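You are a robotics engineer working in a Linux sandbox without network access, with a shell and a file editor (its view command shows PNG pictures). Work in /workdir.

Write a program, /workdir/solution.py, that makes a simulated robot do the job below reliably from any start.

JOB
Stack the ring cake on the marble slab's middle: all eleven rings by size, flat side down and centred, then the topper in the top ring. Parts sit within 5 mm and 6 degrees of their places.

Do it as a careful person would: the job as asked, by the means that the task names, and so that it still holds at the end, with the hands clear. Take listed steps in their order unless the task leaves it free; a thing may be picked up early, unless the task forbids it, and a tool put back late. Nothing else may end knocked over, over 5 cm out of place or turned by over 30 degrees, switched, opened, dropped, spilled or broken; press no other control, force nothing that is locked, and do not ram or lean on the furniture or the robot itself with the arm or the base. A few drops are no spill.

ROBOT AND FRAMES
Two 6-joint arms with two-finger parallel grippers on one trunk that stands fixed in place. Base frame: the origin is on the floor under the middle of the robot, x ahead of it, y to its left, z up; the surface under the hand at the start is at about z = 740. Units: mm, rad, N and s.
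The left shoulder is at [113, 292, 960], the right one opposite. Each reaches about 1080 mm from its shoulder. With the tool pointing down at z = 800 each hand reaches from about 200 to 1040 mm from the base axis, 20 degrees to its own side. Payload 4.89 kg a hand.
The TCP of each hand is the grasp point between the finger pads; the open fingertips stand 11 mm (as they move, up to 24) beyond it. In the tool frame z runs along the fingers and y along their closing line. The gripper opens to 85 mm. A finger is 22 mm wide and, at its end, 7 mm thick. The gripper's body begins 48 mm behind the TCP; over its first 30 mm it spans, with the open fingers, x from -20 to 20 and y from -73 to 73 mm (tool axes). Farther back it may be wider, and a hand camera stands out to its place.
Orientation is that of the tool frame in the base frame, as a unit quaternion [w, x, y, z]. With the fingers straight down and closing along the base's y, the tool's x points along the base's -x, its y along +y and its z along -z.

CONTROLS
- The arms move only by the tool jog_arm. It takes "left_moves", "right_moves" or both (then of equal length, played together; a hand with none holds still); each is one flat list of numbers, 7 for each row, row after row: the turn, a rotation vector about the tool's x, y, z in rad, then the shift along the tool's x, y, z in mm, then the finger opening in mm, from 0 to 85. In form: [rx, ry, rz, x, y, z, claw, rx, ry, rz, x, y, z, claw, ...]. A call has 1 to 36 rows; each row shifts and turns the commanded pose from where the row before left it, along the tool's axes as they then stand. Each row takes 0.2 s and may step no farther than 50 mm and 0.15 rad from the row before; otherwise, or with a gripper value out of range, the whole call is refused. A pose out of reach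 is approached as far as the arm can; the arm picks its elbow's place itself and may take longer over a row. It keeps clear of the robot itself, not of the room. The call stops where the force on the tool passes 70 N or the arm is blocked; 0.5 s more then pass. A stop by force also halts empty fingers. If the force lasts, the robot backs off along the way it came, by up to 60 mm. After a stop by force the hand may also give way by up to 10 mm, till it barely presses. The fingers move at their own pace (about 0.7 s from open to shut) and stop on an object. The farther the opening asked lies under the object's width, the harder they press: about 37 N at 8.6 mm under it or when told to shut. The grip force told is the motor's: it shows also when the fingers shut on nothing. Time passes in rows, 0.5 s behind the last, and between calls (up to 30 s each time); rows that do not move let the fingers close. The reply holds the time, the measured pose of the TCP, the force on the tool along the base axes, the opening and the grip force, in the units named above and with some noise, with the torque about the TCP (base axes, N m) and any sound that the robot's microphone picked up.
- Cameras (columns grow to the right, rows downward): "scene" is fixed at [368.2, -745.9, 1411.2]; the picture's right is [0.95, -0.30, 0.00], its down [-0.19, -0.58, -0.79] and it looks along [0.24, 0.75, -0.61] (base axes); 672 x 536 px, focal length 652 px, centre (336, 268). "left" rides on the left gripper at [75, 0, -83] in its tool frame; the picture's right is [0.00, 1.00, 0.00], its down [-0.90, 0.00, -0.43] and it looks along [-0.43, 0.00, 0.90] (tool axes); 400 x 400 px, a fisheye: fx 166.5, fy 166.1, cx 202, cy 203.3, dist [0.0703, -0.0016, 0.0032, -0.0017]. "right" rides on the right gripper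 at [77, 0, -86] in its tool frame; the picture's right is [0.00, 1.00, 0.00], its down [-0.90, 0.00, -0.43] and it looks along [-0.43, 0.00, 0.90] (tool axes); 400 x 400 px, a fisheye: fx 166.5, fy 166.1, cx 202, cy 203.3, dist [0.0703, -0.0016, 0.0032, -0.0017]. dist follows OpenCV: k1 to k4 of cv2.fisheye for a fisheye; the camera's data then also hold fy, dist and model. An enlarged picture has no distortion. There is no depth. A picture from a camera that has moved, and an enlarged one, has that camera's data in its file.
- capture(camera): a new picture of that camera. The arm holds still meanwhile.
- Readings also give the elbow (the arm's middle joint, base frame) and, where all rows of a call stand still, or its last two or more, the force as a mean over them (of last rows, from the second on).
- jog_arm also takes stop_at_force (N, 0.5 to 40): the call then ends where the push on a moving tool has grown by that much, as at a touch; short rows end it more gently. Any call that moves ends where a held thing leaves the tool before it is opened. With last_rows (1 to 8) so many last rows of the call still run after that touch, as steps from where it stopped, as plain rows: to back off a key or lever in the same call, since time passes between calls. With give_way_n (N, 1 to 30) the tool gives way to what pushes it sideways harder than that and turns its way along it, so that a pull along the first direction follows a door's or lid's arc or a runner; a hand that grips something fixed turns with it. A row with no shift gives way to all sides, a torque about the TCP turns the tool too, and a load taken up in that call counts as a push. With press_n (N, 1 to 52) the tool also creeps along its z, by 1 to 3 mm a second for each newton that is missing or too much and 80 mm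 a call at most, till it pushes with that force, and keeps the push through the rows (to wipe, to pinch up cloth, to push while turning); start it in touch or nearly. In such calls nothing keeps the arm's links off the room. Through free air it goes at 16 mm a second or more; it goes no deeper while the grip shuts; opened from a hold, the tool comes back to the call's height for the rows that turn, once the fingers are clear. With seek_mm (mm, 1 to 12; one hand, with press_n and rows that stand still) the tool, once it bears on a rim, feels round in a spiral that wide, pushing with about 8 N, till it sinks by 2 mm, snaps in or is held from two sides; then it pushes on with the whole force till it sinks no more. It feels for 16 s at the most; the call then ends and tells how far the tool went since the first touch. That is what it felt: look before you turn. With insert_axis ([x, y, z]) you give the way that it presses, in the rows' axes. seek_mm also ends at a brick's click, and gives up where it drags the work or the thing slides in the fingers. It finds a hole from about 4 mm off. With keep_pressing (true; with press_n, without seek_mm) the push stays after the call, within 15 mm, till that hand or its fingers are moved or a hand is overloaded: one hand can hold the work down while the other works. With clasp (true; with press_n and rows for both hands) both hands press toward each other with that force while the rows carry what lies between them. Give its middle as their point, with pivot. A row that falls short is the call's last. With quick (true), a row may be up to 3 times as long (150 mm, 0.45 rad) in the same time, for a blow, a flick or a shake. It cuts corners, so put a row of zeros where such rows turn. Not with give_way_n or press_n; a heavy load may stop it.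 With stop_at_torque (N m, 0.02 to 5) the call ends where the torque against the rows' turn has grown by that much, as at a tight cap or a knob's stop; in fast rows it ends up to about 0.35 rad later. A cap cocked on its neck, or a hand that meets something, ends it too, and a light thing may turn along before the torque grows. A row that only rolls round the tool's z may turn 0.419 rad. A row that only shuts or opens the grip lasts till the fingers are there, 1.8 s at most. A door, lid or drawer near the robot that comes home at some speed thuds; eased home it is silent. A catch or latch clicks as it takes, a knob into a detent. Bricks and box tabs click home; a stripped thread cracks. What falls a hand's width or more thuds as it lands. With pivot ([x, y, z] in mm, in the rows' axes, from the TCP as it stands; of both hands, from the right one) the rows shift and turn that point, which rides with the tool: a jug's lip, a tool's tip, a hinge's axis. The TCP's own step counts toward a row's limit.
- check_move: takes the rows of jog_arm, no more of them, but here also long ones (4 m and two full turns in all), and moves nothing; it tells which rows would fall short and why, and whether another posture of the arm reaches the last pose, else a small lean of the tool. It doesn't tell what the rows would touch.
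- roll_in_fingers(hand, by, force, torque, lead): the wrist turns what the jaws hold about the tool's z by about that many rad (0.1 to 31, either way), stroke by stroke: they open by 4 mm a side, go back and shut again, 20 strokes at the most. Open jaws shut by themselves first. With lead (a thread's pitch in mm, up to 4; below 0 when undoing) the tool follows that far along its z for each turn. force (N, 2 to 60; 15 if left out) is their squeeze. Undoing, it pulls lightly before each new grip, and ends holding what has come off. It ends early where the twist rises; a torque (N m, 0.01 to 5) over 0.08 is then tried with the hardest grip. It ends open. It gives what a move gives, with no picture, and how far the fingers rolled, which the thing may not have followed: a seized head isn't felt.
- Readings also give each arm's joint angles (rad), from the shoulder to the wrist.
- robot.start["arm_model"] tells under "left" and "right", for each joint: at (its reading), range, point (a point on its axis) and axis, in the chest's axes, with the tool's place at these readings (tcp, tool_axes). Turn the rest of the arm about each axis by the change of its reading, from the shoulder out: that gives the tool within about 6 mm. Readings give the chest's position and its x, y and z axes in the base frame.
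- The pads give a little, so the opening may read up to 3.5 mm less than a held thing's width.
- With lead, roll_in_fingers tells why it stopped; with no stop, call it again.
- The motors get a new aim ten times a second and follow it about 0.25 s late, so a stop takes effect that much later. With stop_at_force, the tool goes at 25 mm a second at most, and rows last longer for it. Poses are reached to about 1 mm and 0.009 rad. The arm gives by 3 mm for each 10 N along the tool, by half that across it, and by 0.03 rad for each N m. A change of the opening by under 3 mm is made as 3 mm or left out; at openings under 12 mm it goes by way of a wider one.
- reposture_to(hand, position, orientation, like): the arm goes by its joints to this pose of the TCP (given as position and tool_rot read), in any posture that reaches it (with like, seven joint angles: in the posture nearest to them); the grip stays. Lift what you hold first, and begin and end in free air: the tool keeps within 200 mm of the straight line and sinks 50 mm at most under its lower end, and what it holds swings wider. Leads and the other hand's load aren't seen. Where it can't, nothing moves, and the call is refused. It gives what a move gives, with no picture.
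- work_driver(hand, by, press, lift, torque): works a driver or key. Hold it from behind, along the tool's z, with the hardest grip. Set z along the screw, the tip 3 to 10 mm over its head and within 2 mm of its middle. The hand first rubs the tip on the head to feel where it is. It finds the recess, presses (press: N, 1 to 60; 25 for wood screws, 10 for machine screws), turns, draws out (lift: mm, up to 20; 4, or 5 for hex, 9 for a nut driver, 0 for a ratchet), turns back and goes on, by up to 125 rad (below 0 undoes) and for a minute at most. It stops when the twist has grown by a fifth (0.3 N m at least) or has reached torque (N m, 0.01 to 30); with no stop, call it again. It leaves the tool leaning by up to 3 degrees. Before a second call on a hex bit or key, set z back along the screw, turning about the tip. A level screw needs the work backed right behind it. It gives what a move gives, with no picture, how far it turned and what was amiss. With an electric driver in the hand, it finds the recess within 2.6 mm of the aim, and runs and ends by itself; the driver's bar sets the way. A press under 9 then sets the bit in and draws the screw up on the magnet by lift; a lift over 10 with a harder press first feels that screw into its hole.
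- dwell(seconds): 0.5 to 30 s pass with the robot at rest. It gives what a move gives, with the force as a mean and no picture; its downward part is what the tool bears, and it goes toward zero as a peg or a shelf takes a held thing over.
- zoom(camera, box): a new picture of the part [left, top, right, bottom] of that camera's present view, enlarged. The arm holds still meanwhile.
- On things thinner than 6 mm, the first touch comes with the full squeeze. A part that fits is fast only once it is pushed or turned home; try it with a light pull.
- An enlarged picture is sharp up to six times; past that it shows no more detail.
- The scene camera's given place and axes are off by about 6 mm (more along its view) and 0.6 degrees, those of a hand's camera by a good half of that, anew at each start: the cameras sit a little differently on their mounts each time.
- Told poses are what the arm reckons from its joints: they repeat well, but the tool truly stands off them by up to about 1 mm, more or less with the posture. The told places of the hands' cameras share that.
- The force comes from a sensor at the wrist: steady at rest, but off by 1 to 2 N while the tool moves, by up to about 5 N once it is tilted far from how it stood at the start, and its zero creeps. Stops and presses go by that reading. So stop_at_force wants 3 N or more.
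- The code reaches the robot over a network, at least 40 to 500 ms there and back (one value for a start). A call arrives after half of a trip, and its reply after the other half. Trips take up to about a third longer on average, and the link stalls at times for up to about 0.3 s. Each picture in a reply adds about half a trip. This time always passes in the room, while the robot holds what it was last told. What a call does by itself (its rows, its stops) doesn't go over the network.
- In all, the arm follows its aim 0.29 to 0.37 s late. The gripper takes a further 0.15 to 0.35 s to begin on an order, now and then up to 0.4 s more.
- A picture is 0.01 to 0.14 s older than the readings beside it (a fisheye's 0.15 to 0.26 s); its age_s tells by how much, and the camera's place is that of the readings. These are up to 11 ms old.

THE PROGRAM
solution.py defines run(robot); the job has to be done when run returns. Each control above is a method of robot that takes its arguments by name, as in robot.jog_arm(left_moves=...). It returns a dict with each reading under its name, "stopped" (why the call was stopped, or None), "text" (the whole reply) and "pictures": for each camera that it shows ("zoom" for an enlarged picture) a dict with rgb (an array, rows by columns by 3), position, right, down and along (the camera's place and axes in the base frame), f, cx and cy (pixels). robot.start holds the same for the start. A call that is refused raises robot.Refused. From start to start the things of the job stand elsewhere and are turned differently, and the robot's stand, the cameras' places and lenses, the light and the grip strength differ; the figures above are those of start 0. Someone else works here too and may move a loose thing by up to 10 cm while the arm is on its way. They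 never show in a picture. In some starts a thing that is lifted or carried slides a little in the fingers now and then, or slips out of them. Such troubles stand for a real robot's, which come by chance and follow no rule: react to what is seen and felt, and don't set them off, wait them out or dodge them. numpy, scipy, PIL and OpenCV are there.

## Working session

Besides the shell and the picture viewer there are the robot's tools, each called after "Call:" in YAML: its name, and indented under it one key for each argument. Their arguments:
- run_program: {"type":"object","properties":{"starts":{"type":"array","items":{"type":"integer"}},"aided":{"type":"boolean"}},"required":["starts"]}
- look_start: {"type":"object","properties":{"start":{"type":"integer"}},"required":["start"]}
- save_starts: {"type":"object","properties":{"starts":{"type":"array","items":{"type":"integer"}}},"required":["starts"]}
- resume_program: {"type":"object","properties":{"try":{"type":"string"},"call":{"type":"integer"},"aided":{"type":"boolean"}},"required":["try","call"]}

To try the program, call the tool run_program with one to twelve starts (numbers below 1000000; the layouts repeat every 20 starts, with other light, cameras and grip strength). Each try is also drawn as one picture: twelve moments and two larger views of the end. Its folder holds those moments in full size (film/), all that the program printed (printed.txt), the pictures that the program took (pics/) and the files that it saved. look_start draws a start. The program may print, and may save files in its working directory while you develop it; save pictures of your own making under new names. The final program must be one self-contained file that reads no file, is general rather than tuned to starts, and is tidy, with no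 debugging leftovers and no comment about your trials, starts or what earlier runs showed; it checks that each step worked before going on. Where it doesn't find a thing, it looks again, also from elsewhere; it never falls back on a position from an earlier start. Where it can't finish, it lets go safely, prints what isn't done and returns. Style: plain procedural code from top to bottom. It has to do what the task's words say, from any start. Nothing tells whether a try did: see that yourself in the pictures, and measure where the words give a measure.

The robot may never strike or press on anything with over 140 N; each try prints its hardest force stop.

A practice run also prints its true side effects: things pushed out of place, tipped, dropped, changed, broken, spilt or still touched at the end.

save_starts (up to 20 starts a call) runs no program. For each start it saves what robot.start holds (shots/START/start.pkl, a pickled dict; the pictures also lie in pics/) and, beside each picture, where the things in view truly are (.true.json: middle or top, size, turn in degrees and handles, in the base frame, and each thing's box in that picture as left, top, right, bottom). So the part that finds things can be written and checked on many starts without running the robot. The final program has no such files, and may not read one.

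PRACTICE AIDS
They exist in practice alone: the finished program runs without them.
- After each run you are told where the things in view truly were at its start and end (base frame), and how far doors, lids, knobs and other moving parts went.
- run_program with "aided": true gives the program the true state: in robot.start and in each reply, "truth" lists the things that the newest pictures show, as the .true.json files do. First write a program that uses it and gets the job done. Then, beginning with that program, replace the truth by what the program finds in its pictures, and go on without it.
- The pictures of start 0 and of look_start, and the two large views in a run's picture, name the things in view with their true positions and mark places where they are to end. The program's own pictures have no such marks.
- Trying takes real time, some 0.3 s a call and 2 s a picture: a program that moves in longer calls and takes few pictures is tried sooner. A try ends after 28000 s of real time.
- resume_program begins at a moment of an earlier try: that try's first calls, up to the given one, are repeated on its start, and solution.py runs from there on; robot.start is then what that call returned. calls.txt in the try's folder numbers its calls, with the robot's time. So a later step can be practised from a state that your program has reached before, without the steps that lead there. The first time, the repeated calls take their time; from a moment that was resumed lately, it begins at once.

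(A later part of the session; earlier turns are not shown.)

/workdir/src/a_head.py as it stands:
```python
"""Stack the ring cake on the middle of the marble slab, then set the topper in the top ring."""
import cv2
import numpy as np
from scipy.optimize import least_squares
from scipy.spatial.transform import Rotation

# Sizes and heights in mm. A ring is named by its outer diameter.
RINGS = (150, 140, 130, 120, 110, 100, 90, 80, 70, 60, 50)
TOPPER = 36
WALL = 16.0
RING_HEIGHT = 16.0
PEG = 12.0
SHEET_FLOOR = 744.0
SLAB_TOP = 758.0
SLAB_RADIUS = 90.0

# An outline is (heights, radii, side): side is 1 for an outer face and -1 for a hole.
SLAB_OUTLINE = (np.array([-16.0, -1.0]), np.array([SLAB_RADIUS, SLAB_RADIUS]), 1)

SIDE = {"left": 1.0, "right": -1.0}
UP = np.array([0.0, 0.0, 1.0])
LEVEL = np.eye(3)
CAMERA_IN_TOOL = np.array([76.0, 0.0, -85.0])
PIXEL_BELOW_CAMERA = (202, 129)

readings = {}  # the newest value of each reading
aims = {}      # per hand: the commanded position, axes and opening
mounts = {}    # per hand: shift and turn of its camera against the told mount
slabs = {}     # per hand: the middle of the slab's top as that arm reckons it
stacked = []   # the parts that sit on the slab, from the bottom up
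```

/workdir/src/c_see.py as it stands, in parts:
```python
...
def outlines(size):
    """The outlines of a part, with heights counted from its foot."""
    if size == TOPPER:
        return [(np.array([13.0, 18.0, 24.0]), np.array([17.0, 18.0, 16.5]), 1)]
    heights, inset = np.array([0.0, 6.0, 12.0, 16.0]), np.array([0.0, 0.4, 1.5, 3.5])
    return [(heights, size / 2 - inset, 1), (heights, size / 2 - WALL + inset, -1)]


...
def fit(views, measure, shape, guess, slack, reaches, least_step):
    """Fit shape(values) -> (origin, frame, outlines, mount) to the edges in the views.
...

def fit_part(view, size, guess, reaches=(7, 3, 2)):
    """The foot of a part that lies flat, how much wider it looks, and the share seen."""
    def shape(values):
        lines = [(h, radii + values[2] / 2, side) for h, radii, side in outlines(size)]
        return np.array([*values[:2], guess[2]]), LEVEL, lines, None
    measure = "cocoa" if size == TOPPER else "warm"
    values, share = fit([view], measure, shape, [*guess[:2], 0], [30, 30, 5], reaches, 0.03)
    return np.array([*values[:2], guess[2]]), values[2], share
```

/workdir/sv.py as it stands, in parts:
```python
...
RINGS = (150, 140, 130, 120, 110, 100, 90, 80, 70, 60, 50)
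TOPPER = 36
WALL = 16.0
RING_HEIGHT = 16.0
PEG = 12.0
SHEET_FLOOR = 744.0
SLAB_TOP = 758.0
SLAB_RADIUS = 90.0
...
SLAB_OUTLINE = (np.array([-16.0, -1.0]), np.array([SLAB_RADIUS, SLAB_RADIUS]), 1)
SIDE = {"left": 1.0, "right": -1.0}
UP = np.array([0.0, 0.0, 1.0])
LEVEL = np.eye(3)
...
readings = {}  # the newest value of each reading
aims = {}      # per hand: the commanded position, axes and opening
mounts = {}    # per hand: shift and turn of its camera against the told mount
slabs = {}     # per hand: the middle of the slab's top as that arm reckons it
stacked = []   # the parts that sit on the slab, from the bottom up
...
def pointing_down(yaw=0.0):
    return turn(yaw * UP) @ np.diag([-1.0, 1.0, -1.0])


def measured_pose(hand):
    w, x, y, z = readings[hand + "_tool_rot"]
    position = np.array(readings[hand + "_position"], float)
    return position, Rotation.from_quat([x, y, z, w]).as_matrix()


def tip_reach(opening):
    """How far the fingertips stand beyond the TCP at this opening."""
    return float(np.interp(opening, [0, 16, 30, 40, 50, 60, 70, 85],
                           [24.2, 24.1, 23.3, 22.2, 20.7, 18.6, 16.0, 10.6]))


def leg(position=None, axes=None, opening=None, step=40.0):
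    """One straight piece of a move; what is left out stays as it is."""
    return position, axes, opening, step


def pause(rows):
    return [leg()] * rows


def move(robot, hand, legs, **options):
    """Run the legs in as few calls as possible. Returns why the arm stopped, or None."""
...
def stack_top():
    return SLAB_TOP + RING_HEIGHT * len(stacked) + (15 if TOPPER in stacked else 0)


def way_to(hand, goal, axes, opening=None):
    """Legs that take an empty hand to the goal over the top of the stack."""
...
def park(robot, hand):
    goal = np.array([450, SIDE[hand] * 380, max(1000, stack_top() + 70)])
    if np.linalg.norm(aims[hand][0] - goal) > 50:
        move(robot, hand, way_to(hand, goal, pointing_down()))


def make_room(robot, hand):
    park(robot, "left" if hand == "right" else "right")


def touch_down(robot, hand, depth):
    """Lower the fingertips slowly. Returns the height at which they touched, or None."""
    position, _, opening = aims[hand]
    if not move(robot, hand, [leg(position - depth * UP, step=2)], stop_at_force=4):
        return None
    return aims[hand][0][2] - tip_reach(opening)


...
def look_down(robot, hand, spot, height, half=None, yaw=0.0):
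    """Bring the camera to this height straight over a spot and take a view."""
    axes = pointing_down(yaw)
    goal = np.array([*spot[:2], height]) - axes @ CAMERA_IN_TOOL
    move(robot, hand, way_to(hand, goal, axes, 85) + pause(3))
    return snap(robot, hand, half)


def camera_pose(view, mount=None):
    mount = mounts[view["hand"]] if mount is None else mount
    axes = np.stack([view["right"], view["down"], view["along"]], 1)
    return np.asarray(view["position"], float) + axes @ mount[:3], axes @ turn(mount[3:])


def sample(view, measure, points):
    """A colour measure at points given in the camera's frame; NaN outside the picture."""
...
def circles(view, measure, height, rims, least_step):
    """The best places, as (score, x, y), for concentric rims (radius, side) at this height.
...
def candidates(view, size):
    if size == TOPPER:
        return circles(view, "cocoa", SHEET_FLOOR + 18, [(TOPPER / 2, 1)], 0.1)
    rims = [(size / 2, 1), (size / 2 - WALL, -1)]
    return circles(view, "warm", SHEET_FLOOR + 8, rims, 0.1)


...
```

```bash
cd /workdir; python3 - <<'E'
s=open('src/c_see.py').read()
a=s.index('def fit_part')
s=s[:a]+'''def fit_part(view, size, guess, reaches=(8, 3, 2)):
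    """The foot of a part that lies flat, how much wider it looks, and the share seen."""
    def shape(values):
        x, y, wider, blur = values
        lines = [(h, radii + wider / 2 + side * blur, side) for h, radii, side in outlines(size)]
        return np.array([x, y, guess[2]]), LEVEL, lines, None
    measure = "cocoa" if size == TOPPER else "warm"
    values, share = fit([view], measure, shape, [*guess[:2], 0, 0], [30, 30, 5, 2], reaches, 0.03)
    return np.array([*values[:2], guess[2]]), values[2], share

'''
open('src/c_see.py','w').write(s)
E
cat src/a_head.py src/b_move.py src/c_see.py > sv.py; python3 t7.py
```

```text
0 right slab [0.88, 0.27, 0.26, 0.23]
      |150 |140 OK(0.63 w1.4 s0.81 e2.8) |130 |120 OK(0.60 w1.1 s0.92 e1.3) |110 x(0.66 w5.2 s0.66) OK(0.59 w1.2 s0.88 e2.1) |100 x(0.69 w5.3 s0.61) |90 OK(0.60 w1.0 s0.85 e2.2) |80 |70 |60 OK(0.61 w0.9 s0.78 e3.0) |50 x(0.69 w5.1 s0.64) |36 OK(0.80 w1.1 s0.31 e2.0)
0 left slab [0.63, 0.3, 0.26, 0.24]
      |150 OK(0.89 w1.1 s0.98 e1.3) |140 |130 OK(0.89 w0.5 s0.95 e0.2) |120 |110 |100 OK(0.88 w0.1 s0.90 e1.0) |90 |80 OK(0.87 w0.2 s0.95 e1.7) |70 OK(0.88 w0.5 s0.97 e1.6) |60 x(0.38 w-1.7 s0.33) x(0.37 w-2.0 s0.31) |50 OK(0.83 w-1.4 s0.88 e0.6) |36
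4 right slab [0.79, 0.27, 0.27, 0.23]
      |150 |140 OK(0.54 w1.5 s0.60 e2.0) |130 x(0.70 w3.6 s0.47) |120 OK(0.49 w1.5 s0.83 e1.5) |110 x(0.68 w4.8 s0.55) OK(0.56 w1.6 s0.79 e2.4) |100 x(0.68 w5.1 s0.56) |90 OK(0.52 w1.2 s0.73 e1.4) |80 |70 |60 OK(0.44 w0.5 s0.67 e1.7) |50 x(0.62 w3.9 s0.53) |36 OK(0.82 w1.1 s0.38 e1.1)
4 left slab [0.85, 0.29, 0.27, 0.24]
      |150 OK(0.88 w1.1 s0.95 e0.3) |140 |130 OK(0.87 w0.9 s0.95 e2.1) |120 |110 |100 OK(0.88 w0.1 s0.89 e2.4) |90 |80 OK(0.83 w0.5 s0.89 e1.4) |70 OK(0.87 w0.1 s0.93 e0.4) |60 x(0.38 w-1.4 s0.31) x(0.37 w-0.9 s0.31) |50 OK(0.83 w-0.4 s0.91 e2.7) |36
10 right slab [0.83, 0.27, 0.24, 0.23]
      |150 |140 OK(0.61 w1.0 s0.88 e1.5) |130 x(0.70 w4.3 s0.58) |120 OK(0.64 w1.3 s0.87 e0.9) |110 x(0.67 w4.6 s0.68) OK(0.61 w1.1 s0.86 e1.3) |100 x(0.72 w3.8 s0.58) |90 OK(0.64 w0.9 s0.87 e1.0) |80 |70 |60 OK(0.59 w0.8 s0.87 e1.6) x(0.34 w-0.9 s0.32) |50 x(0.69 w3.1 s0.56) |36 OK(0.63 w1.4 s0.17 e2.4)
10 left slab [0.59, 0.28, 0.26, 0.23]
      |150 OK(0.84 w-0.7 s0.71 e0.8) |140 |130 OK(0.85 w-0.4 s0.84 e2.1) |120 |110 |100 OK(0.81 w-1.1 s0.70 e1.4) |90 |80 OK(0.80 w-1.9 s0.75 e1.8) |70 OK(0.82 w-0.2 s0.74 e1.0) |60 x(0.36 w-1.2 s0.34) |50 OK(0.64 w-3.6 s0.80 e2.0) |36
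19 right slab [0.83, 0.3, 0.29, 0.25]
      |150 |140 OK(0.61 w1.1 s0.90 e1.1) |130 x(0.69 w5.8 s0.62) |120 OK(0.62 w1.1 s0.97 e1.3) |110 x(0.68 w4.9 s0.70) OK(0.56 w1.1 s0.91 e1.5) |100 x(0.70 w4.2 s0.60) |90 OK(0.58 w0.8 s0.83 e1.2) |80 x(0.65 w4.7 s0.64) |70 |60 OK(0.57 w0.2 s0.88 e1.3) |50 x(0.66 w3.9 s0.65) |36 OK(0.78 w-6.1 s0.33 e4.3)
19 left slab [0.9, 0.28, 0.26, 0.23]
      |150 OK(0.84 w0.6 s0.75 e1.9) |140 |130 OK(0.88 w0.1 s0.93 e2.3) |120 |110 |100 OK(0.86 w-0.4 s0.78 e3.6) |90 |80 OK(0.85 w-0.1 s0.84 e0.9) |70 OK(0.83 w0.0 s0.75 e1.4) |60 x(0.37 w-1.2 s0.32) |50 OK(0.75 w-2.8 s0.88 e2.2) |36
```

```bash
cd /workdir; sed -i 's/reaches=(8, 3, 2)):/reaches=(9, 6, 3, 2)):/' src/c_see.py; cat src/a_head.py src/b_move.py src/c_see.py > sv.py; python3 t7.py | grep -v slab | cut -c1-420 | head -4
```

```text
      |150 |140 OK(0.63 w1.4 s0.81 e2.8) |130 |120 OK(0.60 w1.1 s0.92 e1.3) |110 OK(0.59 w1.2 s0.88 e2.1) |100 |90 OK(0.60 w1.0 s0.85 e2.2) |80 |70 |60 OK(0.61 w0.8 s0.78 e2.9) |50 |36 OK(0.80 w1.1 s0.31 e2.1)
      |150 OK(0.89 w1.1 s0.97 e1.3) |140 |130 OK(0.89 w0.5 s0.96 e0.2) |120 |110 |100 OK(0.88 w0.1 s0.91 e1.0) |90 |80 OK(0.87 w0.2 s0.95 e1.7) |70 OK(0.88 w0.5 s0.97 e1.6) |60 x(0.38 w-1.6 s0.33) x(0.37 w-2.1 s0.33) |50 OK(0.83 w-1.4 s0.88 e0.6) |36
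      |150 |140 OK(0.54 w1.5 s0.59 e1.9) |130 |120 OK(0.49 w1.5 s0.84 e1.5) |110 OK(0.56 w1.6 s0.79 e2.4) |100 |90 OK(0.52 w1.1 s0.73 e1.4) |80 |70 |60 OK(0.44 w0.5 s0.68 e1.7) OK(0.36 w0.1 s0.42 e1.8) OK(0.35 w21.3 s0.52 e2.4) |50 |36 OK(0.82 w1.1 s0.38 e1.1)
      |150 OK(0.88 w1.2 s0.95 e0.3) |140 |130 OK(0.87 w0.8 s0.95 e2.1) |120 |110 |100 OK(0.88 w0.1 s0.90 e2.5) |90 |80 OK(0.83 w0.5 s0.89 e1.4) |70 OK(0.87 w0.1 s0.92 e0.4) |60 x(0.38 w-1.5 s0.33) |50 OK(0.83 w-0.4 s0.90 e2.7) |36
```

```bash
cd /workdir; ls runs | tr '\n' ' '; sed -n '/^def survey/,$p' runs/016_start*/solution.py 2>/dev/null | head -70; head -30 runs/016_start*/log.txt | cut -c1-220 | head -50
```

```text
002_start0 003_start0 004_start0 005_start0 006_start0 007_start0 008_start0 009_start0 010_start0 011_start1 011_start2 011_start3 011_start5 011_start6 011_start7 012_start1 012_start2 012_start7 013_start1 013_start2 013_start7 014_start1 014_start6 015_start1 015_start2 015_start3 015_start7 016_start1 016_start3 017_start0 017_start10 017_start12 017_start19 017_start4 017_start8 def survey(robot):
    init(robot); learn(robot.start)
    for h in ('left','right'):
        if not all(k in T for k in (150,140,130,120,110,100,90,80,'grey','black')):
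            go(robot,h,[700,300 if h=='left' else -300,1000]); learn(robot.capture(camera=h)); learn(robot.capture(camera='scene'))
def spread(robot,h,d,over,press):
    gc=2*(np.sqrt((d/2-14.5)**2-49)-13.5); g0=max(gc-7,0); g=min(gc+over,85)
    c0=np.array(T[d]['centre']); R=down(0)
    log(h,d,'gc %.1f g %.1f'%(gc,g),'press',press,end=': ')
    p=np.array([c0[0],c0[1],744+ext(g0)])
    path(robot,h,[dict(p=p+Z*60,R=R,g=g0),dict(p=p+Z*4)])
    go(robot,h,p-Z*4,step=2,stop_at_force=4)
    zt=pose(h)[0][2]-ext(g0)
    p[2]=zt+ext(g0)+0.3
    path(robot,h,[dict(p=p),dict(g=g)]); log(wf(h),S[h+'_ft_force'][2],end='|')
    if press:
        go(robot,h,p-Z*10,step=1.5,stop_at_force=4); log('tip %.1f'%(pose(h)[0][2]-ext(g)-zt),end='|')
        p=pose(h)[0]
    path(robot,h,[dict(p=p+Z*4,step=4),dict(p=p+Z*30,step=10),dict(),dict()])
    learn(robot.capture(camera=h)); t=T[d]; log(' tilt',t['tilt'],'dz',t['centre'][2]-c0[2],end=' ')
    if t['centre'][2]-c0[2]>10:
        path(robot,h,[dict(p=p+Z*80,step=50),dict(p=p+Z*30,step=50)]*3+[dict(),dict()])
        learn(robot.capture(camera=h)); t=T[d]; log('shake tilt',t['tilt'],'dz',t['centre'][2]-c0[2],end=' ')
    if t['centre'][2]-c0[2]>10: go(robot,h,p+Z*1.5,step=5,stop_at_force=4)
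    path(robot,h,[dict(g=g0),dict(p=p+Z*60)])
    learn(robot.capture(camera=h)); t=T[d]; log(' ->',np.array(t['centre'])-c0,t['tilt'])
    return t['tilt']<2
def run(robot):
    survey(robot)
    for h,ds in (('right',(120,110,90)),('left',(130,100,80,70))):
        o='left' if h=='right' else 'right'
        go(robot,o,[450,350 if o=='left' else -350,950])
        for d in ds:
            for over,press in ((3,0),(3,1),(6,0),(6,1),(9,1),(12,0),(12,1),(18,1)):
                if d>=120 and over>12: continue
                if not spread(robot,h,d,over,press): break
import numpy as np
from scipy.spatial.transform import Rotation as Rot
S={}; CMD={}
Z=np.array([0,0,1.])
def note(r):
    for k,v in r.items():
        if k!='pictures': S[k]=v
    return r
def pose(h):
    w,x,y,z=S[h+'_tool_rot']
    return np.array(S[h+'_position'],float),Rot.from_quat([x,y,z,w]).as_matrix()
def init(robot):
    note(robot.start)
    for h in ('left','right'): CMD[h]=[*pose(h),S[h+'_gripper_width'] if S[h+'_gripper_width']<85 else 85.]
def down(yaw=0.):
    return Rot.from_euler('z',yaw).as_matrix()@np.diag([-1.,1,-1])
def leg(p0,R0,p1,R1,g,step=40,turn=0.14):
    rv=Rot.from_matrix(R0.T@R1).as_rotvec()
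    n=int(max(1,np.ceil(np.linalg.norm(p1-p0)/step-1e-6),np.ceil(np.linalg.norm(rv)/turn)))
    out=[];R=R0
    for i in range(n):
        out.append([float(v) for v in [*(rv/n),*(R.T@((p1-p0)/n)),g]])
        R=R@Rot.from_rotvec(rv/n).as_matrix()
    return out
def path(robot,h,pts,**kw):
    p,R,g=CMD[h]; rows=[]
    for w in pts:
        p1=p if w.get('p') is None else np.array(w['p'],float); R1=w.get('R',R); g=w.get('g',g)
        rows+=leg(p,R,p1,R1,g,w.get('step',40)); p,R=p1,R1
    for i in range(0,len(rows),36):
        r=note(robot.jog_arm(**{h+'_moves':sum(rows[i:i+36],[])},**kw))
        if r['stopped']:
            CMD[h]=[*pose(h),g]
            return r
==> runs/016_start1/log.txt <==
right 120 gc 62.9 g 65.9 press 0: w65.9 F0.1 1.4| tilt 0 dz 0.0  -> [0. 0. 0.] 0
right 120 gc 62.9 g 65.9 press 1: w65.9 F0.0 1.7|tip 2.5| tilt 0 dz 0.0  -> [0. 0. 0.] 0
right 120 gc 62.9 g 68.9 press 0: w69.2 F0.1 1.6| tilt 0 dz 0.0  -> [0. 0. 0.] 0
right 120 gc 62.9 g 68.9 press 1: w69.2 F0.1 1.6|tip 3.6| tilt 0 dz 0.0  -> [0. 0. 0.] 0
right 120 gc 62.9 g 71.9 press 1: w72.5 F0.1 1.8|tip 5.1| tilt 0 dz 0.0  -> [0. 0. 0.] 0
right 120 gc 62.9 g 74.9 press 0: w75.5 F0.1 2.6| tilt 0 dz 0.0  -> [0. 0. 0.] 0
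right 120 gc 62.9 g 74.9 press 1: w75.5 F0.0 2.4|tip 5.3| tilt 0 dz 0.0  -> [0. 0. 0.] 0
right 110 gc 52.8 g 55.8 press 0: w55.5 F0.0 1.0| tilt 0 dz 0.0  -> [0. 0. 0.] 0
right 110 gc 52.8 g 55.8 press 1: w55.5 F0.1 2.3|tip 1.8| tilt 0 dz 0.0  -> [0. 0. 0.] 0
right 110 gc 52.8 g 58.8 press 0: w58.8 F0.1 0.8| tilt 0 dz 30.0 shake tilt 0 dz 0.0  -> [-1. -1.  0.] 0
right 110 gc 52.8 g 58.8 press 1: w59.2 F0.0 0.9|tip 2.6| tilt 0 dz 0.0  -> [0. 0. 0.] 0
right 110 gc 52.8 g 61.8 press 1: w62.5 F0.1 0.5|tip 3.1| tilt 0 dz 0.0  -> [0. 0. 0.] 0
right 110 gc 52.8 g 64.8 press 0: w65.1 F0.0 1.2| tilt 0 dz 30.0 shake tilt 0 dz 0.0  -> [-1.  0.  0.] 0
right 110 gc 52.8 g 64.8 press 1: w65.1 F0.1 0.1|tip 3.8| tilt 0 dz 29.0 shake tilt 0 dz 0.0  -> [ 0. -1.  0.] 0
right 110 gc 52.8 g 70.8 press 1: w72.2 F0.1 -0.3|tip 5.0| tilt 0 dz 30.0 shake tilt 0 dz 0.0  -> [-1. -1.  0.] 0
right 90 gc 32.4 g 35.4 press 0: w35.1 F0.2 1.8| tilt 0 dz 30.0 shake tilt 0 dz 0.0  -> [0. 0. 0.] 0
right 90 gc 32.4 g 35.4 press 1: w35.1 F0.1 1.2|tip 1.0| tilt 0 dz 30.0 shake tilt 0 dz 0.0  -> [0. 0. 0.] 0
right 90 gc 32.4 g 38.4 press 0: w38.5 F0.0 2.3| tilt 0 dz 26.0 shake tilt 0 dz 0.0  -> [1. 0. 0.] 0
right 90 gc 32.4 g 38.4 press 1: w38.5 F0.1 0.8|tip 1.3| tilt 0 dz 30.0 shake tilt 0 dz 0.0  -> [-2. -2.  0.] 0
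right 90 gc 32.4 g 41.4 press 1: w42.2 F0.0 0.6|tip 1.6| tilt 0 dz 30.0 shake tilt 0 dz 30.0  -> [0. 0. 0.] 0
right 90 gc 32.4 g 44.4 press 0: w45.1 F0.0 0.2| tilt 0 dz 30.0 shake tilt 0 dz 31.0  -> [ 1. -1.  0.] 0
right 90 gc 32.4 g 44.4 press 1: w44.4 F0.1 1.5|tip 2.2| tilt 0 dz 30.0 shake tilt 0 dz 30.0  -> [1. 0. 0.] 0
right 90 gc 32.4 g 50.4 press 1: w51.1 F0.1 0.0|tip 2.8| tilt 0 dz 30.0 shake tilt 0 dz 30.0  -> [0. 0. 0.] 0
left 130 gc 73.0 g 76.0 press 0: w76.2 F0.1 -0.5| tilt 0 dz 0.0  -> [ 0. -1.  0.] 0
left 130 gc 73.0 g 76.0 press 1: w76.2 F0.1 -0.5|tip 2.4| tilt 0 dz 0.0  -> [-1. -1.  0.] 0
left 130 gc 73.0 g 79.0 press 0: w78.8 F0.1 0.2| tilt 0 dz 0.0  -> [0. 0. 0.] 0
left 130 gc 73.0 g 79.0 press 1: w78.8 F0.0 -0.3|tip 4.1| tilt 0 dz 0.0  -> [0. 0. 0.] 0
left 130 gc 73.0 g 82.0 press 1: w82.1 F0.0 -0.4|tip 5.4| tilt 0 dz 0.0  -> [ 0. -1.  0.] 0
left 130 gc 73.0 g 85.0 press 0: w85.1 F0.0 -0.7| tilt 0 dz 0.0  -> [ 0. -1.  0.] 0
left 130 gc 73.0 g 85.0 press 1: w85.1 F0.0 0.3|tip 6.3| tilt 0 dz 0.0  -> [ 0. -1.  0.] 0

==> runs/016_start3/log.txt <==
right 120 gc 62.9 g 65.9 press 0: w66.0 F0.1 1.5| tilt 0 dz 0.0  -> [0. 0. 0.] 0
right 120 gc 62.9 g 65.9 press 1: w66.0 F0.1 0.5|tip 2.7| tilt 0 dz 0.0  -> [0. 0. 0.] 0
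right 120 gc 62.9 g 68.9 press 0: w68.8 F0.1 2.0| tilt 0 dz 0.0  -> [0. 0. 0.] 0
right 120 gc 62.9 g 68.9 press 1: w68.8 F0.1 1.9|tip 3.7| tilt 0 dz 0.0  -> [0. 0. 0.] 0
right 120 gc 62.9 g 71.9 press 1: w72.4 F0.0 2.3|tip 4.6| tilt 0 dz 0.0  -> [-1.  0.  0.] 0
right 120 gc 62.9 g 74.9 press 0: w76.0 F0.0 2.4| tilt 0 dz 0.0  -> [0. 1. 0.] 0
right 120 gc 62.9 g 74.9 press 1: w75.6 F0.1 1.5|tip 5.6| tilt 0 dz 0.0  -> [0. 1. 0.] 0
right 110 gc 52.8 g 55.8 press 0: w55.2 F0.0 1.5| tilt 0 dz 0.0  -> [-1.  0.  0.] 0
right 110 gc 52.8 g 55.8 press 1: w55.2 F0.0 1.3|tip 2.2| tilt 0 dz 0.0  -> [0. 0. 0.] 0
right 110 gc 52.8 g 58.8 press 0: w58.4 F0.0 1.0| tilt 0 dz 30.0 shake tilt 0 dz 0.0  -> [-2.  1.  0.] 0
right 110 gc 52.8 g 58.8 press 1: w58.4 F0.0 0.9|tip 3.0| tilt 0 dz 29.0 shake tilt 0 dz 0.0  -> [-1.  1.  0.] 0
right 110 gc 52.8 g 61.8 press 1: w62.0 F0.0 -0.3|tip 2.7| tilt 0 dz 30.0 shake tilt 0 dz 0.0  -> [-1. -1.  0.] 0
right 110 gc 52.8 g 64.8 press 0: w65.6 F0.0 -0.5| tilt 1 dz 32.0 shake tilt 0 dz 0.0  -> [-3. -1.  0.] 0
right 110 gc 52.8 g 64.8 press 1: w65.2 F0.1 0.1|tip 4.2| tilt 0 dz 30.0 shake tilt 0 dz 0.0  -> [-1. -1.  0.] 0
right 110 gc 52.8 g 70.8 press 1: w72.4 F0.0 -0.4|tip 3.2| tilt 0 dz 29.0 shake tilt 0 dz 29.0  -> [0. 1. 0.] 0
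right 90 gc 32.4 g 35.4 press 0: w34.8 F0.0 0.7| tilt 0 dz 30.0 shake tilt 0 dz 0.0  -> [-1.  0.  0.] 0
right 90 gc 32.4 g 35.4 press 1: w34.8 F0.1 0.6|tip 1.3| tilt 0 dz 30.0 shake tilt 0 dz 0.0  -> [-2.  0.  0.] 0
```

```bash
cd /workdir; awk '/^def survey/{f=1} f' runs/015_start1/solution.py | sed -n '6,60p'; head -12 runs/015_start1/log.txt | cut -c1-200
```

```text
rng=np.random.default_rng(1)
def hold(robot,h,d,g):
    while True:
        a=rng.uniform(0,2*np.pi)
        if clearance(d,a)>17 and (h=='right' or np.sin(a)<0.3): break
    u=np.array([np.cos(a),np.sin(a),0]); c0=np.array(T[d]['centre']); y0=T[d]['yaw']
    log(h,d,'cmd',g,'ph %.0f'%abs((np.degrees(a)-y0+11.25)%22.5-11.25),end=': ')
    p=np.array(T[d]['centre'][:2]+[768.1])+u*(d/2-8.0); R=down(yaw_for(a))
    path(robot,h,[dict(p=p+Z*70,R=R,g=26),dict(p=p+Z*4)])
    go(robot,h,p-Z*4,step=2,stop_at_force=4)
    p[2]=pose(h)[0][2]+0.7
    path(robot,h,[dict(p=p,g=20),dict(g=g),dict(p=p+Z*4,step=4),dict(p=p+Z*84,step=10)]); log(wf(h),end='|')
    if S['stopped']: go(robot,h,p+Z*84,step=10); log(wf(h),end='|')
    for i in range(3):
        note(robot.dwell(seconds=0.5)); log(wf(h),end='|')
    learn(robot.capture(camera=h)); t=T[d]; log(' tilt',t['tilt'],'dz',t['centre'][2]-c0[2],end=' ')
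    go(robot,h,p+Z*0.5,step=10); log(wf(h),end='|')
    if S['stopped']: go(robot,h,p+Z*0.5,step=10)
    path(robot,h,[dict(g=18),dict(g=26),dict(p=p+Z*70)])
    learn(robot.capture(camera=h)); t=T[d]; log(' ->',t['size'][:2],np.array(t['centre'])-c0,t['yaw']-y0,t['tilt'])
    return t['tilt']<2 and min(t['size'][:2])>0.96*d
def run(robot):
    survey(robot)
    rng.bit_generator.advance(int(T['marble']['centre'][0]))
    for h,ds in (('right',(140,120,110)),('left',(150,130,100))):
        o='left' if h=='right' else 'right'
        go(robot,o,[450,350 if o=='left' else -350,950])
        for d in ds:
            for g in (12,12,11.5,11.5,11):
                if not hold(robot,h,d,g): break
right 140 cmd 12 ph 9: w12.9 F5.7|w12.9 F5.1|w12.9 F4.6|w12.9 F4.4| tilt 5 dz 78.0 w12.9 F4.5| -> [140.0, 140.0] [2. 0. 0.] 1.0 0
right 140 cmd 12 ph 6: w13.7 F6.8|w13.3 F5.8|w13.3 F6.6|w13.3 F6.2| tilt 2 dz 82.0 w13.3 F6.2| -> [140.0, 140.0] [0. 1. 0.] -1.0 0
right 140 cmd 11.5 ph 1: w13.3 F8.5|w13.3 F7.9|w13.3 F7.1|w13.3 F8.0| tilt 1 dz 83.0 w13.3 F7.2| -> [140.0, 140.0] [ 0. -1.  0.] 0.0 0
right 140 cmd 11.5 ph 9: w12.9 F6.5|w12.9 F6.0|w13.3 F6.6|w13.3 F6.2| tilt 5 dz 80.0 w13.3 F5.8| -> [140.0, 140.0] [ 6. -2.  0.] -1.0 0
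right 140 cmd 11 ph 3: w12.9 F7.6|w12.9 F7.8|w12.9 F7.5|w12.9 F8.0| tilt 1 dz 83.0 w12.9 F8.1| -> [140.0, 140.0] [ 0. -1.  0.] -1.0 0
right 120 cmd 12 ph 1: w13.7 F6.2|w13.7 F6.3|w13.7 F6.2|w13.7 F6.7| tilt 0 dz 83.0 w13.7 F6.4| -> [120.0, 120.0] [ 0. -1.  0.] 0.0 0
right 120 cmd 12 ph 7: w13.7 F5.3|w13.7 F5.3|w13.7 F5.8|w13.7 F5.8| tilt 1 dz 84.0 w13.7 F5.8| -> [120.0, 120.0] [ 4. -4.  0.] -3.0 0
right 120 cmd 11.5 ph 8: w12.9 F5.6|w12.9 F6.0|w13.3 F5.6|w13.3 F5.2| tilt 5 dz 80.0 w13.3 F5.3| -> [120.0, 120.0] [10.  3.  0.] 1.0 0
right 120 cmd 11.5 ph 1: w13.3 F5.4|w13.3 F6.0|w13.3 F6.2|w13.3 F6.3| tilt 0 dz 84.0 w13.3 F6.1| -> [120.0, 120.0] [-1. -1.  0.] 0.0 0
right 120 cmd 11 ph 9: w12.9 F6.5|w12.9 F6.3|w12.9 F6.1|w12.6 F5.6| tilt 0 dz 83.0 w12.9 F6.0| -> [120.0, 120.0] [ 3. -5.  0.] -2.0 0
right 110 cmd 12 ph 4: w13.7 F7.0|w13.7 F6.7|w13.7 F6.6|w13.7 F7.1| tilt 1 dz 84.0 w13.7 F6.7| -> [110.0, 110.0] [-1.  0.  0.] -1.0 0
right 110 cmd 12 ph 4: w13.7 F5.9|w13.7 F5.8|w13.7 F6.1|w13.7 F6.0| tilt 1 dz 84.0 w13.7 F5.9| -> [110.0, 110.0] [0. 1. 0.] -1.0 0
```

```bash
cd /workdir; cat > src/d_job.py <<'E'

# ---------------------------------------------------------------- finding things

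def find_slab(robot, hand):
    """Look for the slab from several places. Returns the middle of its top, or None."""
    for spot in ((600, 0), (750, 0), (450, 0), (600, 200), (600, -200)):
        view = look_down(robot, hand, spot, max(1080, stack_top() + 220))
        score, x, y = circles(view, "pale", SLAB_TOP, [(SLAB_RADIUS, 1)], 0.05)[0]
        if score > 0.42:
            return np.array([x, y, SLAB_TOP])
    return None


def calibrate(robot, hand):
    """Find the slab, and from three views of its edge how the camera sits on the hand."""
    make_room(robot, hand)
    for _ in range(3):
        middle = find_slab(robot, hand)
        if middle is None:
            continue
        views = [look_down(robot, hand, middle, height, half, yaw)
                 for height, half, yaw in ((960, 95, 1.3), (1080, 75, 0.0), (960, 95, -1.3))]

        def shape(values):
            return np.array([*values[6:], SLAB_TOP]), LEVEL, [SLAB_OUTLINE], values[:6]
        values, share = fit(views, "pale", shape, [0] * 6 + [*middle[:2]],
                            [8] * 3 + [0.012] * 3 + [30] * 2, (25, 10, 4, 2.5), 0.015)
        log(hand, 'calib', values, 'share', share)
        if share > 0.75:
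            mounts[hand], slabs[hand] = values[:6], np.array([*values[6:], SLAB_TOP])
            return True
    return False


def is_on_stack(hand, spot):
    return bool(stacked) and np.linalg.norm(spot[:2] - slabs[hand][:2]) < 60


def sightings(view, size):
    """Where a survey view seems to show this part, the likeliest place first."""
    found = []
    for score, x, y in candidates(view, size):
        if score > 0.3:
            foot, wider, share = fit_part(view, size, (x, y, SHEET_FLOOR))
            if size == TOPPER:
                found.append((score, np.array([x, y, SHEET_FLOOR])))
            elif abs(wider) < 6 and share > 0.4:
                found.append((share - abs(wider) / 20, foot))
    return [foot for _, foot in sorted(found, key=lambda item: -item[0])
            if not is_on_stack(view["hand"], foot)]


def hand_for(spot):
    return "left" if spot[1] > slabs["left"][1] else "right"


def survey(robot, hand, ahead=40, aside=290):
    make_room(robot, hand)
    spot = slabs[hand][:2] + (ahead, SIDE[hand] * aside)
    surveys[hand] = look_down(robot, hand, spot, 1080)


def inspect(robot, size, spot):
    """Look at a part from straight above. Returns the hand, its foot and the view, or None."""
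    hand = hand_for(spot)
    make_room(robot, hand)
    view = look_down(robot, hand, spot, 960, 80)
    foot, wider, share = fit_part(view, size, spot)
    log('  inspect', size, hand, foot, 'wider %.1f share %.2f' % (wider, share), err(size, foot))
    if share > 0.6 and (size == TOPPER or abs(wider) < 3.5):
        return hand, foot, view
    return None


def locate(robot, size):
    """Find a loose part, first where the surveys showed it, then by looking around anew."""
    for hand, place in ((None, None), ("left", (40, 290)), ("right", (40, 290)),
                        ("left", (-120, 200)), ("right", (-120, 200)),
                        ("left", (150, 400)), ("right", (150, 400))):
        if hand:
            survey(robot, hand, *place)
        for view in [surveys[hand]] if hand else surveys.values():
            for spot in sightings(view, size)[:2]:
                found = inspect(robot, size, spot)
                if found:
                    return found
    return None


# ---------------------------------------------------------------- gripping

def grip_for(size):
    """How far from the part's axis the TCP goes, the opening before and the opening to hold."""
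    if size == TOPPER:
        return 0.0, 50.0, 34.0
    if size <= 70:
        return 0.0, size + 14.0, size * 0.88
    hole = size / 2 - WALL
    width = size / 2 - np.sqrt(hole ** 2 - 11 ** 2)
    return size / 2 - width / 2, width + 9, PINCH[size]


def axes_along(direction):
    """Fingers down and closing along this direction, with the camera on the robot's side."""
    return pointing_down(np.arctan2(direction[1], direction[0]) % np.pi - np.pi / 2)


def free_direction(view, size, foot):
    """The direction from the part's axis in which the fingers have the clearest floor."""
    hand = view["hand"]
    offset, opening, _ = grip_for(size)
    angles = np.radians(np.arange(0, 360, 5))
    outward = np.stack([np.cos(angles), np.sin(angles), 0 * angles], 1)
    across = np.cross(UP, outward)
    depth, side = (grid.ravel() for grid in np.meshgrid(np.arange(0, 27, 2), np.arange(-18, 19, 3)))
    weight = np.tile(np.where((depth < 17) & (np.abs(side) < 14), 1.0, 0.3), 2)
    along = np.concatenate([offset + opening / 2 + depth, offset - opening / 2 - depth])
    points = foot + along[:, None] * outward[:, None] + np.tile(side, 2)[:, None] * across[:, None]
    eye, axes = camera_pose(view)
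    clutter = 0
    for measure, scale in (("warm", 0.1), ("light", 1.0)):
        seen = sample(view, measure, (points - eye) @ axes)
        clutter += np.nan_to_num(np.minimum(np.abs(seen - np.nanmedian(seen)) / scale, 1), nan=0.3)
    cost = clutter @ weight / weight.sum() + 0.02 * SIDE[hand] * outward[:, 1]
    return outward[cost.argmin()]


def pick(robot, hand, size, foot, view):
    """Take a part up. Returns where its foot then lies in the tool's frame, or None."""
    offset, opening, closed = grip_for(size)
    outward = free_direction(view, size, foot)
    axes = axes_along(outward)
    height = 43 if size == TOPPER else RING_HEIGHT
    hover = foot + offset * outward + (height + 12 + tip_reach(opening)) * UP
    if move(robot, hand, way_to(hand, hover, axes, opening) + pause(3)):
        return None
    seen, wider, share = fit_part(snap(robot, hand, tag='last'), size, foot, (6, 3, 2))
    log('  last', 'dir %.0f' % np.degrees(np.arctan2(outward[1], outward[0])), phase(size, outward), seen - foot, 'wider %.1f share %.2f' % (wider, share), err(size, seen))
    if share < 0.3 or np.linalg.norm(seen - foot) > 5:
        return None
    spot = foot + offset * outward
    if size == TOPPER:
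        position = spot + 34 * UP
        move(robot, hand, [leg(position, step=10)], stop_at_force=4)
        floor = foot[2]
    else:
        move(robot, hand, [leg(spot + (RING_HEIGHT + 3 + tip_reach(opening)) * UP)])
        floor = touch_down(robot, hand, RING_HEIGHT + 12)
        log('  floor', floor, readings['stopped'], readings[hand + '_ft_force'])
        if floor is None or floor > foot[2] + 3:
            return None
        position = np.array([*spot[:2], floor + 0.2 + tip_reach(closed)])
    stopped = move(robot, hand, [leg(position), leg(opening=opening - 6), leg(opening=closed),
                                 leg(position + 4 * UP), leg(position + 45 * UP, step=10)] + pause(2))
    log('  lifted', stopped, wf(hand))
    if stopped or readings[hand + "_finger_force"] < 1.5:
        return None
    return axes.T @ (np.array([*foot[:2], floor]) - position)


def place(robot, hand, size, held):
    position, axes, _ = aims[hand]
    snap(robot, hand, tag='held')
    log('  held', inhand(hand, size), 'expected', held)
    seat = slabs[hand] + (RING_HEIGHT * len(stacked) - (PEG if size == TOPPER else 0)) * UP
    goal = seat - axes @ held
    above = goal + 30 * UP
    stopped = move(robot, hand, [leg([*position[:2], max(position[2], above[2])], step=25),
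                                 leg(above, step=25)] + pause(3))
    snap(robot, hand, tag='over')
    log('  over', stopped, wf(hand), inhand(hand, size), off(size))
    if stopped:
        return False
    stopped = move(robot, hand, [leg(goal + 8 * UP, step=11), leg(goal + 1.5 * UP, step=3.3), leg(),
                                 leg(opening=grip_for(size)[1]), leg(), leg(goal + 50 * UP, step=12)])
    log('  placed', stopped, wf(hand))
    stacked.append(size)
    look_down(robot, hand, slabs[hand], stack_top() + 170, 95)
    log('  result', off(size))
    return True


def run(robot):
    readings.update(robot.start)
    for hand in SIDE:
        aims[hand] = (*measured_pose(hand), 85.0)
        mounts[hand] = np.zeros(6)
    for hand in ("right", "left"):
        if not calibrate(robot, hand):
            return
        move(robot, hand, way_to(hand, slabs[hand] + 28 * UP, pointing_down(), 26))
        log('slab touch', touch_down(robot, hand, 12))
        survey(robot, hand)
    for size in RINGS + (TOPPER,):
        log('==', size)
        for _ in range(3):
            found = locate(robot, size)
            if not found:
                return
            hand, foot, view = found
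            held = pick(robot, hand, size, foot, view)
            if held is not None and place(robot, hand, size, held):
                break
            snap(robot, hand, tag='lost'); log('  LOST', TRUTH.get(size))
            move(robot, hand, [leg(opening=grip_for(size)[1])])
        else:
            return
    for hand in SIDE:
        park(robot, hand)
E
cat >> src/a_head.py <<'E'
surveys = {}   # per hand: its newest wide view of the table
PINCH = {150: 11, 140: 11, 130: 11.5, 120: 11.5, 110: 12, 100: 12.5, 90: 13, 80: 13.5}
E
cat > src/z_dev.py <<'E'


# ================================================================ development only
import pickle
np.set_printoptions(precision=1, suppress=True, linewidth=200)
LOG = open('log.txt', 'w'); TRUTH = {}; SHOTS = []
def log(*a): print(*[('%.2f' % v if isinstance(v, float) else v) for v in a], file=LOG, flush=True)
def learn(reply):
    for t in reply.get('truth', []):
        if t['name'] == 'cake ring': TRUTH[int(np.ceil(max(t['size'][:2]) / 10 - 0.15) * 10)] = t
        elif t['name'].startswith('choc'): TRUTH[TOPPER] = t
        else: TRUTH[t['name'].split()[0]] = t
def err(size, foot):
    return 'err %s' % (foot[:2] - TRUTH[size]['centre'][:2]) if size in TRUTH else ''
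def phase(size, u):
    return 'ph %.0f' % ((np.degrees(np.arctan2(u[1], u[0])) - TRUTH[size]['yaw'] + 11.25) % 22.5 - 11.25) if size in TRUTH else ''
def wf(h): return 'w%s F%s' % (readings[h + '_gripper_width'], readings[h + '_finger_force'])
def inhand(h, size):
    if size not in TRUTH: return ''
    t = TRUTH[size]; p, R, _ = aims[h]
    return 'true %s tilt %s size %s' % (R.T @ (t['centre'] - p), t['tilt'], t['size'])
def off(size):
    if size not in TRUTH: return ''
    t = TRUTH[size]
    return 'off %s z %s tilt %s' % (np.subtract(t['centre'][:2], TRUTH['marble']['centre'][:2]), t['foot_top_z'], t['tilt'])
class Spy:
    def __init__(self, robot): self.robot = robot
    def __getattr__(self, name):
        thing = getattr(self.robot, name)
        if name not in ('capture', 'zoom'): return thing
        def call(**kw):
            reply = thing(**kw); learn(reply); return reply
        return call
_snap = snap
def snap(robot, hand, half=None, tag=''):
    import inspect as I
    view = _snap(robot, hand, half)
    SHOTS.append(dict(tag=tag or '/'.join(f.function for f in I.stack()[1:3]), hand=hand, pic={k: v for k, v in view.items() if k not in ('warm', 'pale', 'cocoa', 'light')},
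                      aim=aims[hand], pose=measured_pose(hand), mount=mounts[hand], slab=slabs.get(hand), stacked=list(stacked), truth=dict(TRUTH),
                      w=readings[hand + '_gripper_width'], F=readings[hand + '_finger_force']))
    return view
_run = run
def run(robot):
    learn(robot.start)
    try: _run(Spy(robot))
    finally:
        log('clock', readings['clock'], 'pictures', len(SHOTS))
        pickle.dump(SHOTS, open('shots.pkl', 'wb'))
E
cat > mk.sh <<'E'
cd /workdir; cat src/[a-y]_*.py > sv.py; cat src/*_*.py > solution.py; python3 -m py_compile solution.py
E
sh mk.sh
```

```text
(no output)
```

Call:
run_program:
  starts: [1]
  aided: true

```text
start 1: the program ran to its end; ended at 425 s after 208 calls; force stops 0; side effects: cake ring0 broken; cake ring1 broken; picture: runs/018_start1/film.png
truly, at the start (base frame, mm): marble cake slab middle [626.0, 20.0, 749.0], turned -87.0 degrees; cake ring middle [746.0, 375.0, 752.0], turned 90.0 degrees; cake ring middle [748.0, -321.0, 752.0], turned 130.0 degrees; cake ring middle [622.0, 245.0, 752.0], turned 170.0 degrees; cake ring middle [618.0, -181.0, 752.0], turned -150.0 degrees; cake ring middle [764.0, -171.0, 752.0], turned -110.0 degrees; cake ring middle [770.0, 225.0, 752.0], turned -70.0 degrees; cake ring middle [613.0, -355.0, 752.0], turned -30.0 degrees; cake ring middle [600.0, 405.0, 752.0], turned 10.0 degrees; cake ring middle [746.0, 375.0, 752.0], turned 50.0 degrees; cake ring middle [748.0, -321.0, 752.0], turned 90.0 degrees; cake ring middle [622.0, 245.0, 752.0], turned 130.0 degrees; chocolate topper middle [563.0, -271.0, 765.0], turned 90.0 degrees; grey baking sheet middle [688.0, 315.0, 744.0], turned -90.0 degrees; black baking sheet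 middle [688.0, -255.0, 744.0], turned -90.0 degrees
truly, at the end (base frame, mm): marble cake slab middle [711.0, 31.0, 749.0], turned -87.0 degrees; cake ring middle [714.0, 32.0, 765.0], turned 90.0 degrees; cake ring middle [601.0, 22.0, 768.0], turned 127.0 degrees; cake ring middle [703.0, 35.0, 787.0], turned 164.0 degrees; cake ring middle [599.0, 21.0, 787.0], turned -147.0 degrees; cake ring middle [582.0, 21.0, 795.0], turned -112.0 degrees; cake ring middle [701.0, 35.0, 784.0], turned -80.0 degrees; cake ring middle [638.0, 15.0, 828.0], turned -30.0 degrees; cake ring middle [707.0, 49.0, 798.0], turned 18.0 degrees; cake ring middle [801.0, -9.0, 761.0], turned 64.0 degrees; cake ring middle [640.0, 15.0, 833.0], turned 109.0 degrees; cake ring middle [622.0, 245.0, 752.0], turned 130.0 degrees; chocolate topper middle [563.0, -271.0, 765.0], turned 90.0 degrees; black baking sheet middle [688.0, -255.0, 744.0], turned -90.0 degrees; grey baking sheet middle [688.0, 315.0, 744.0], turned -90.0 degrees; yellow prep bowl middle [596.0, -713.0, 764.0], turned 90.0 degrees
```

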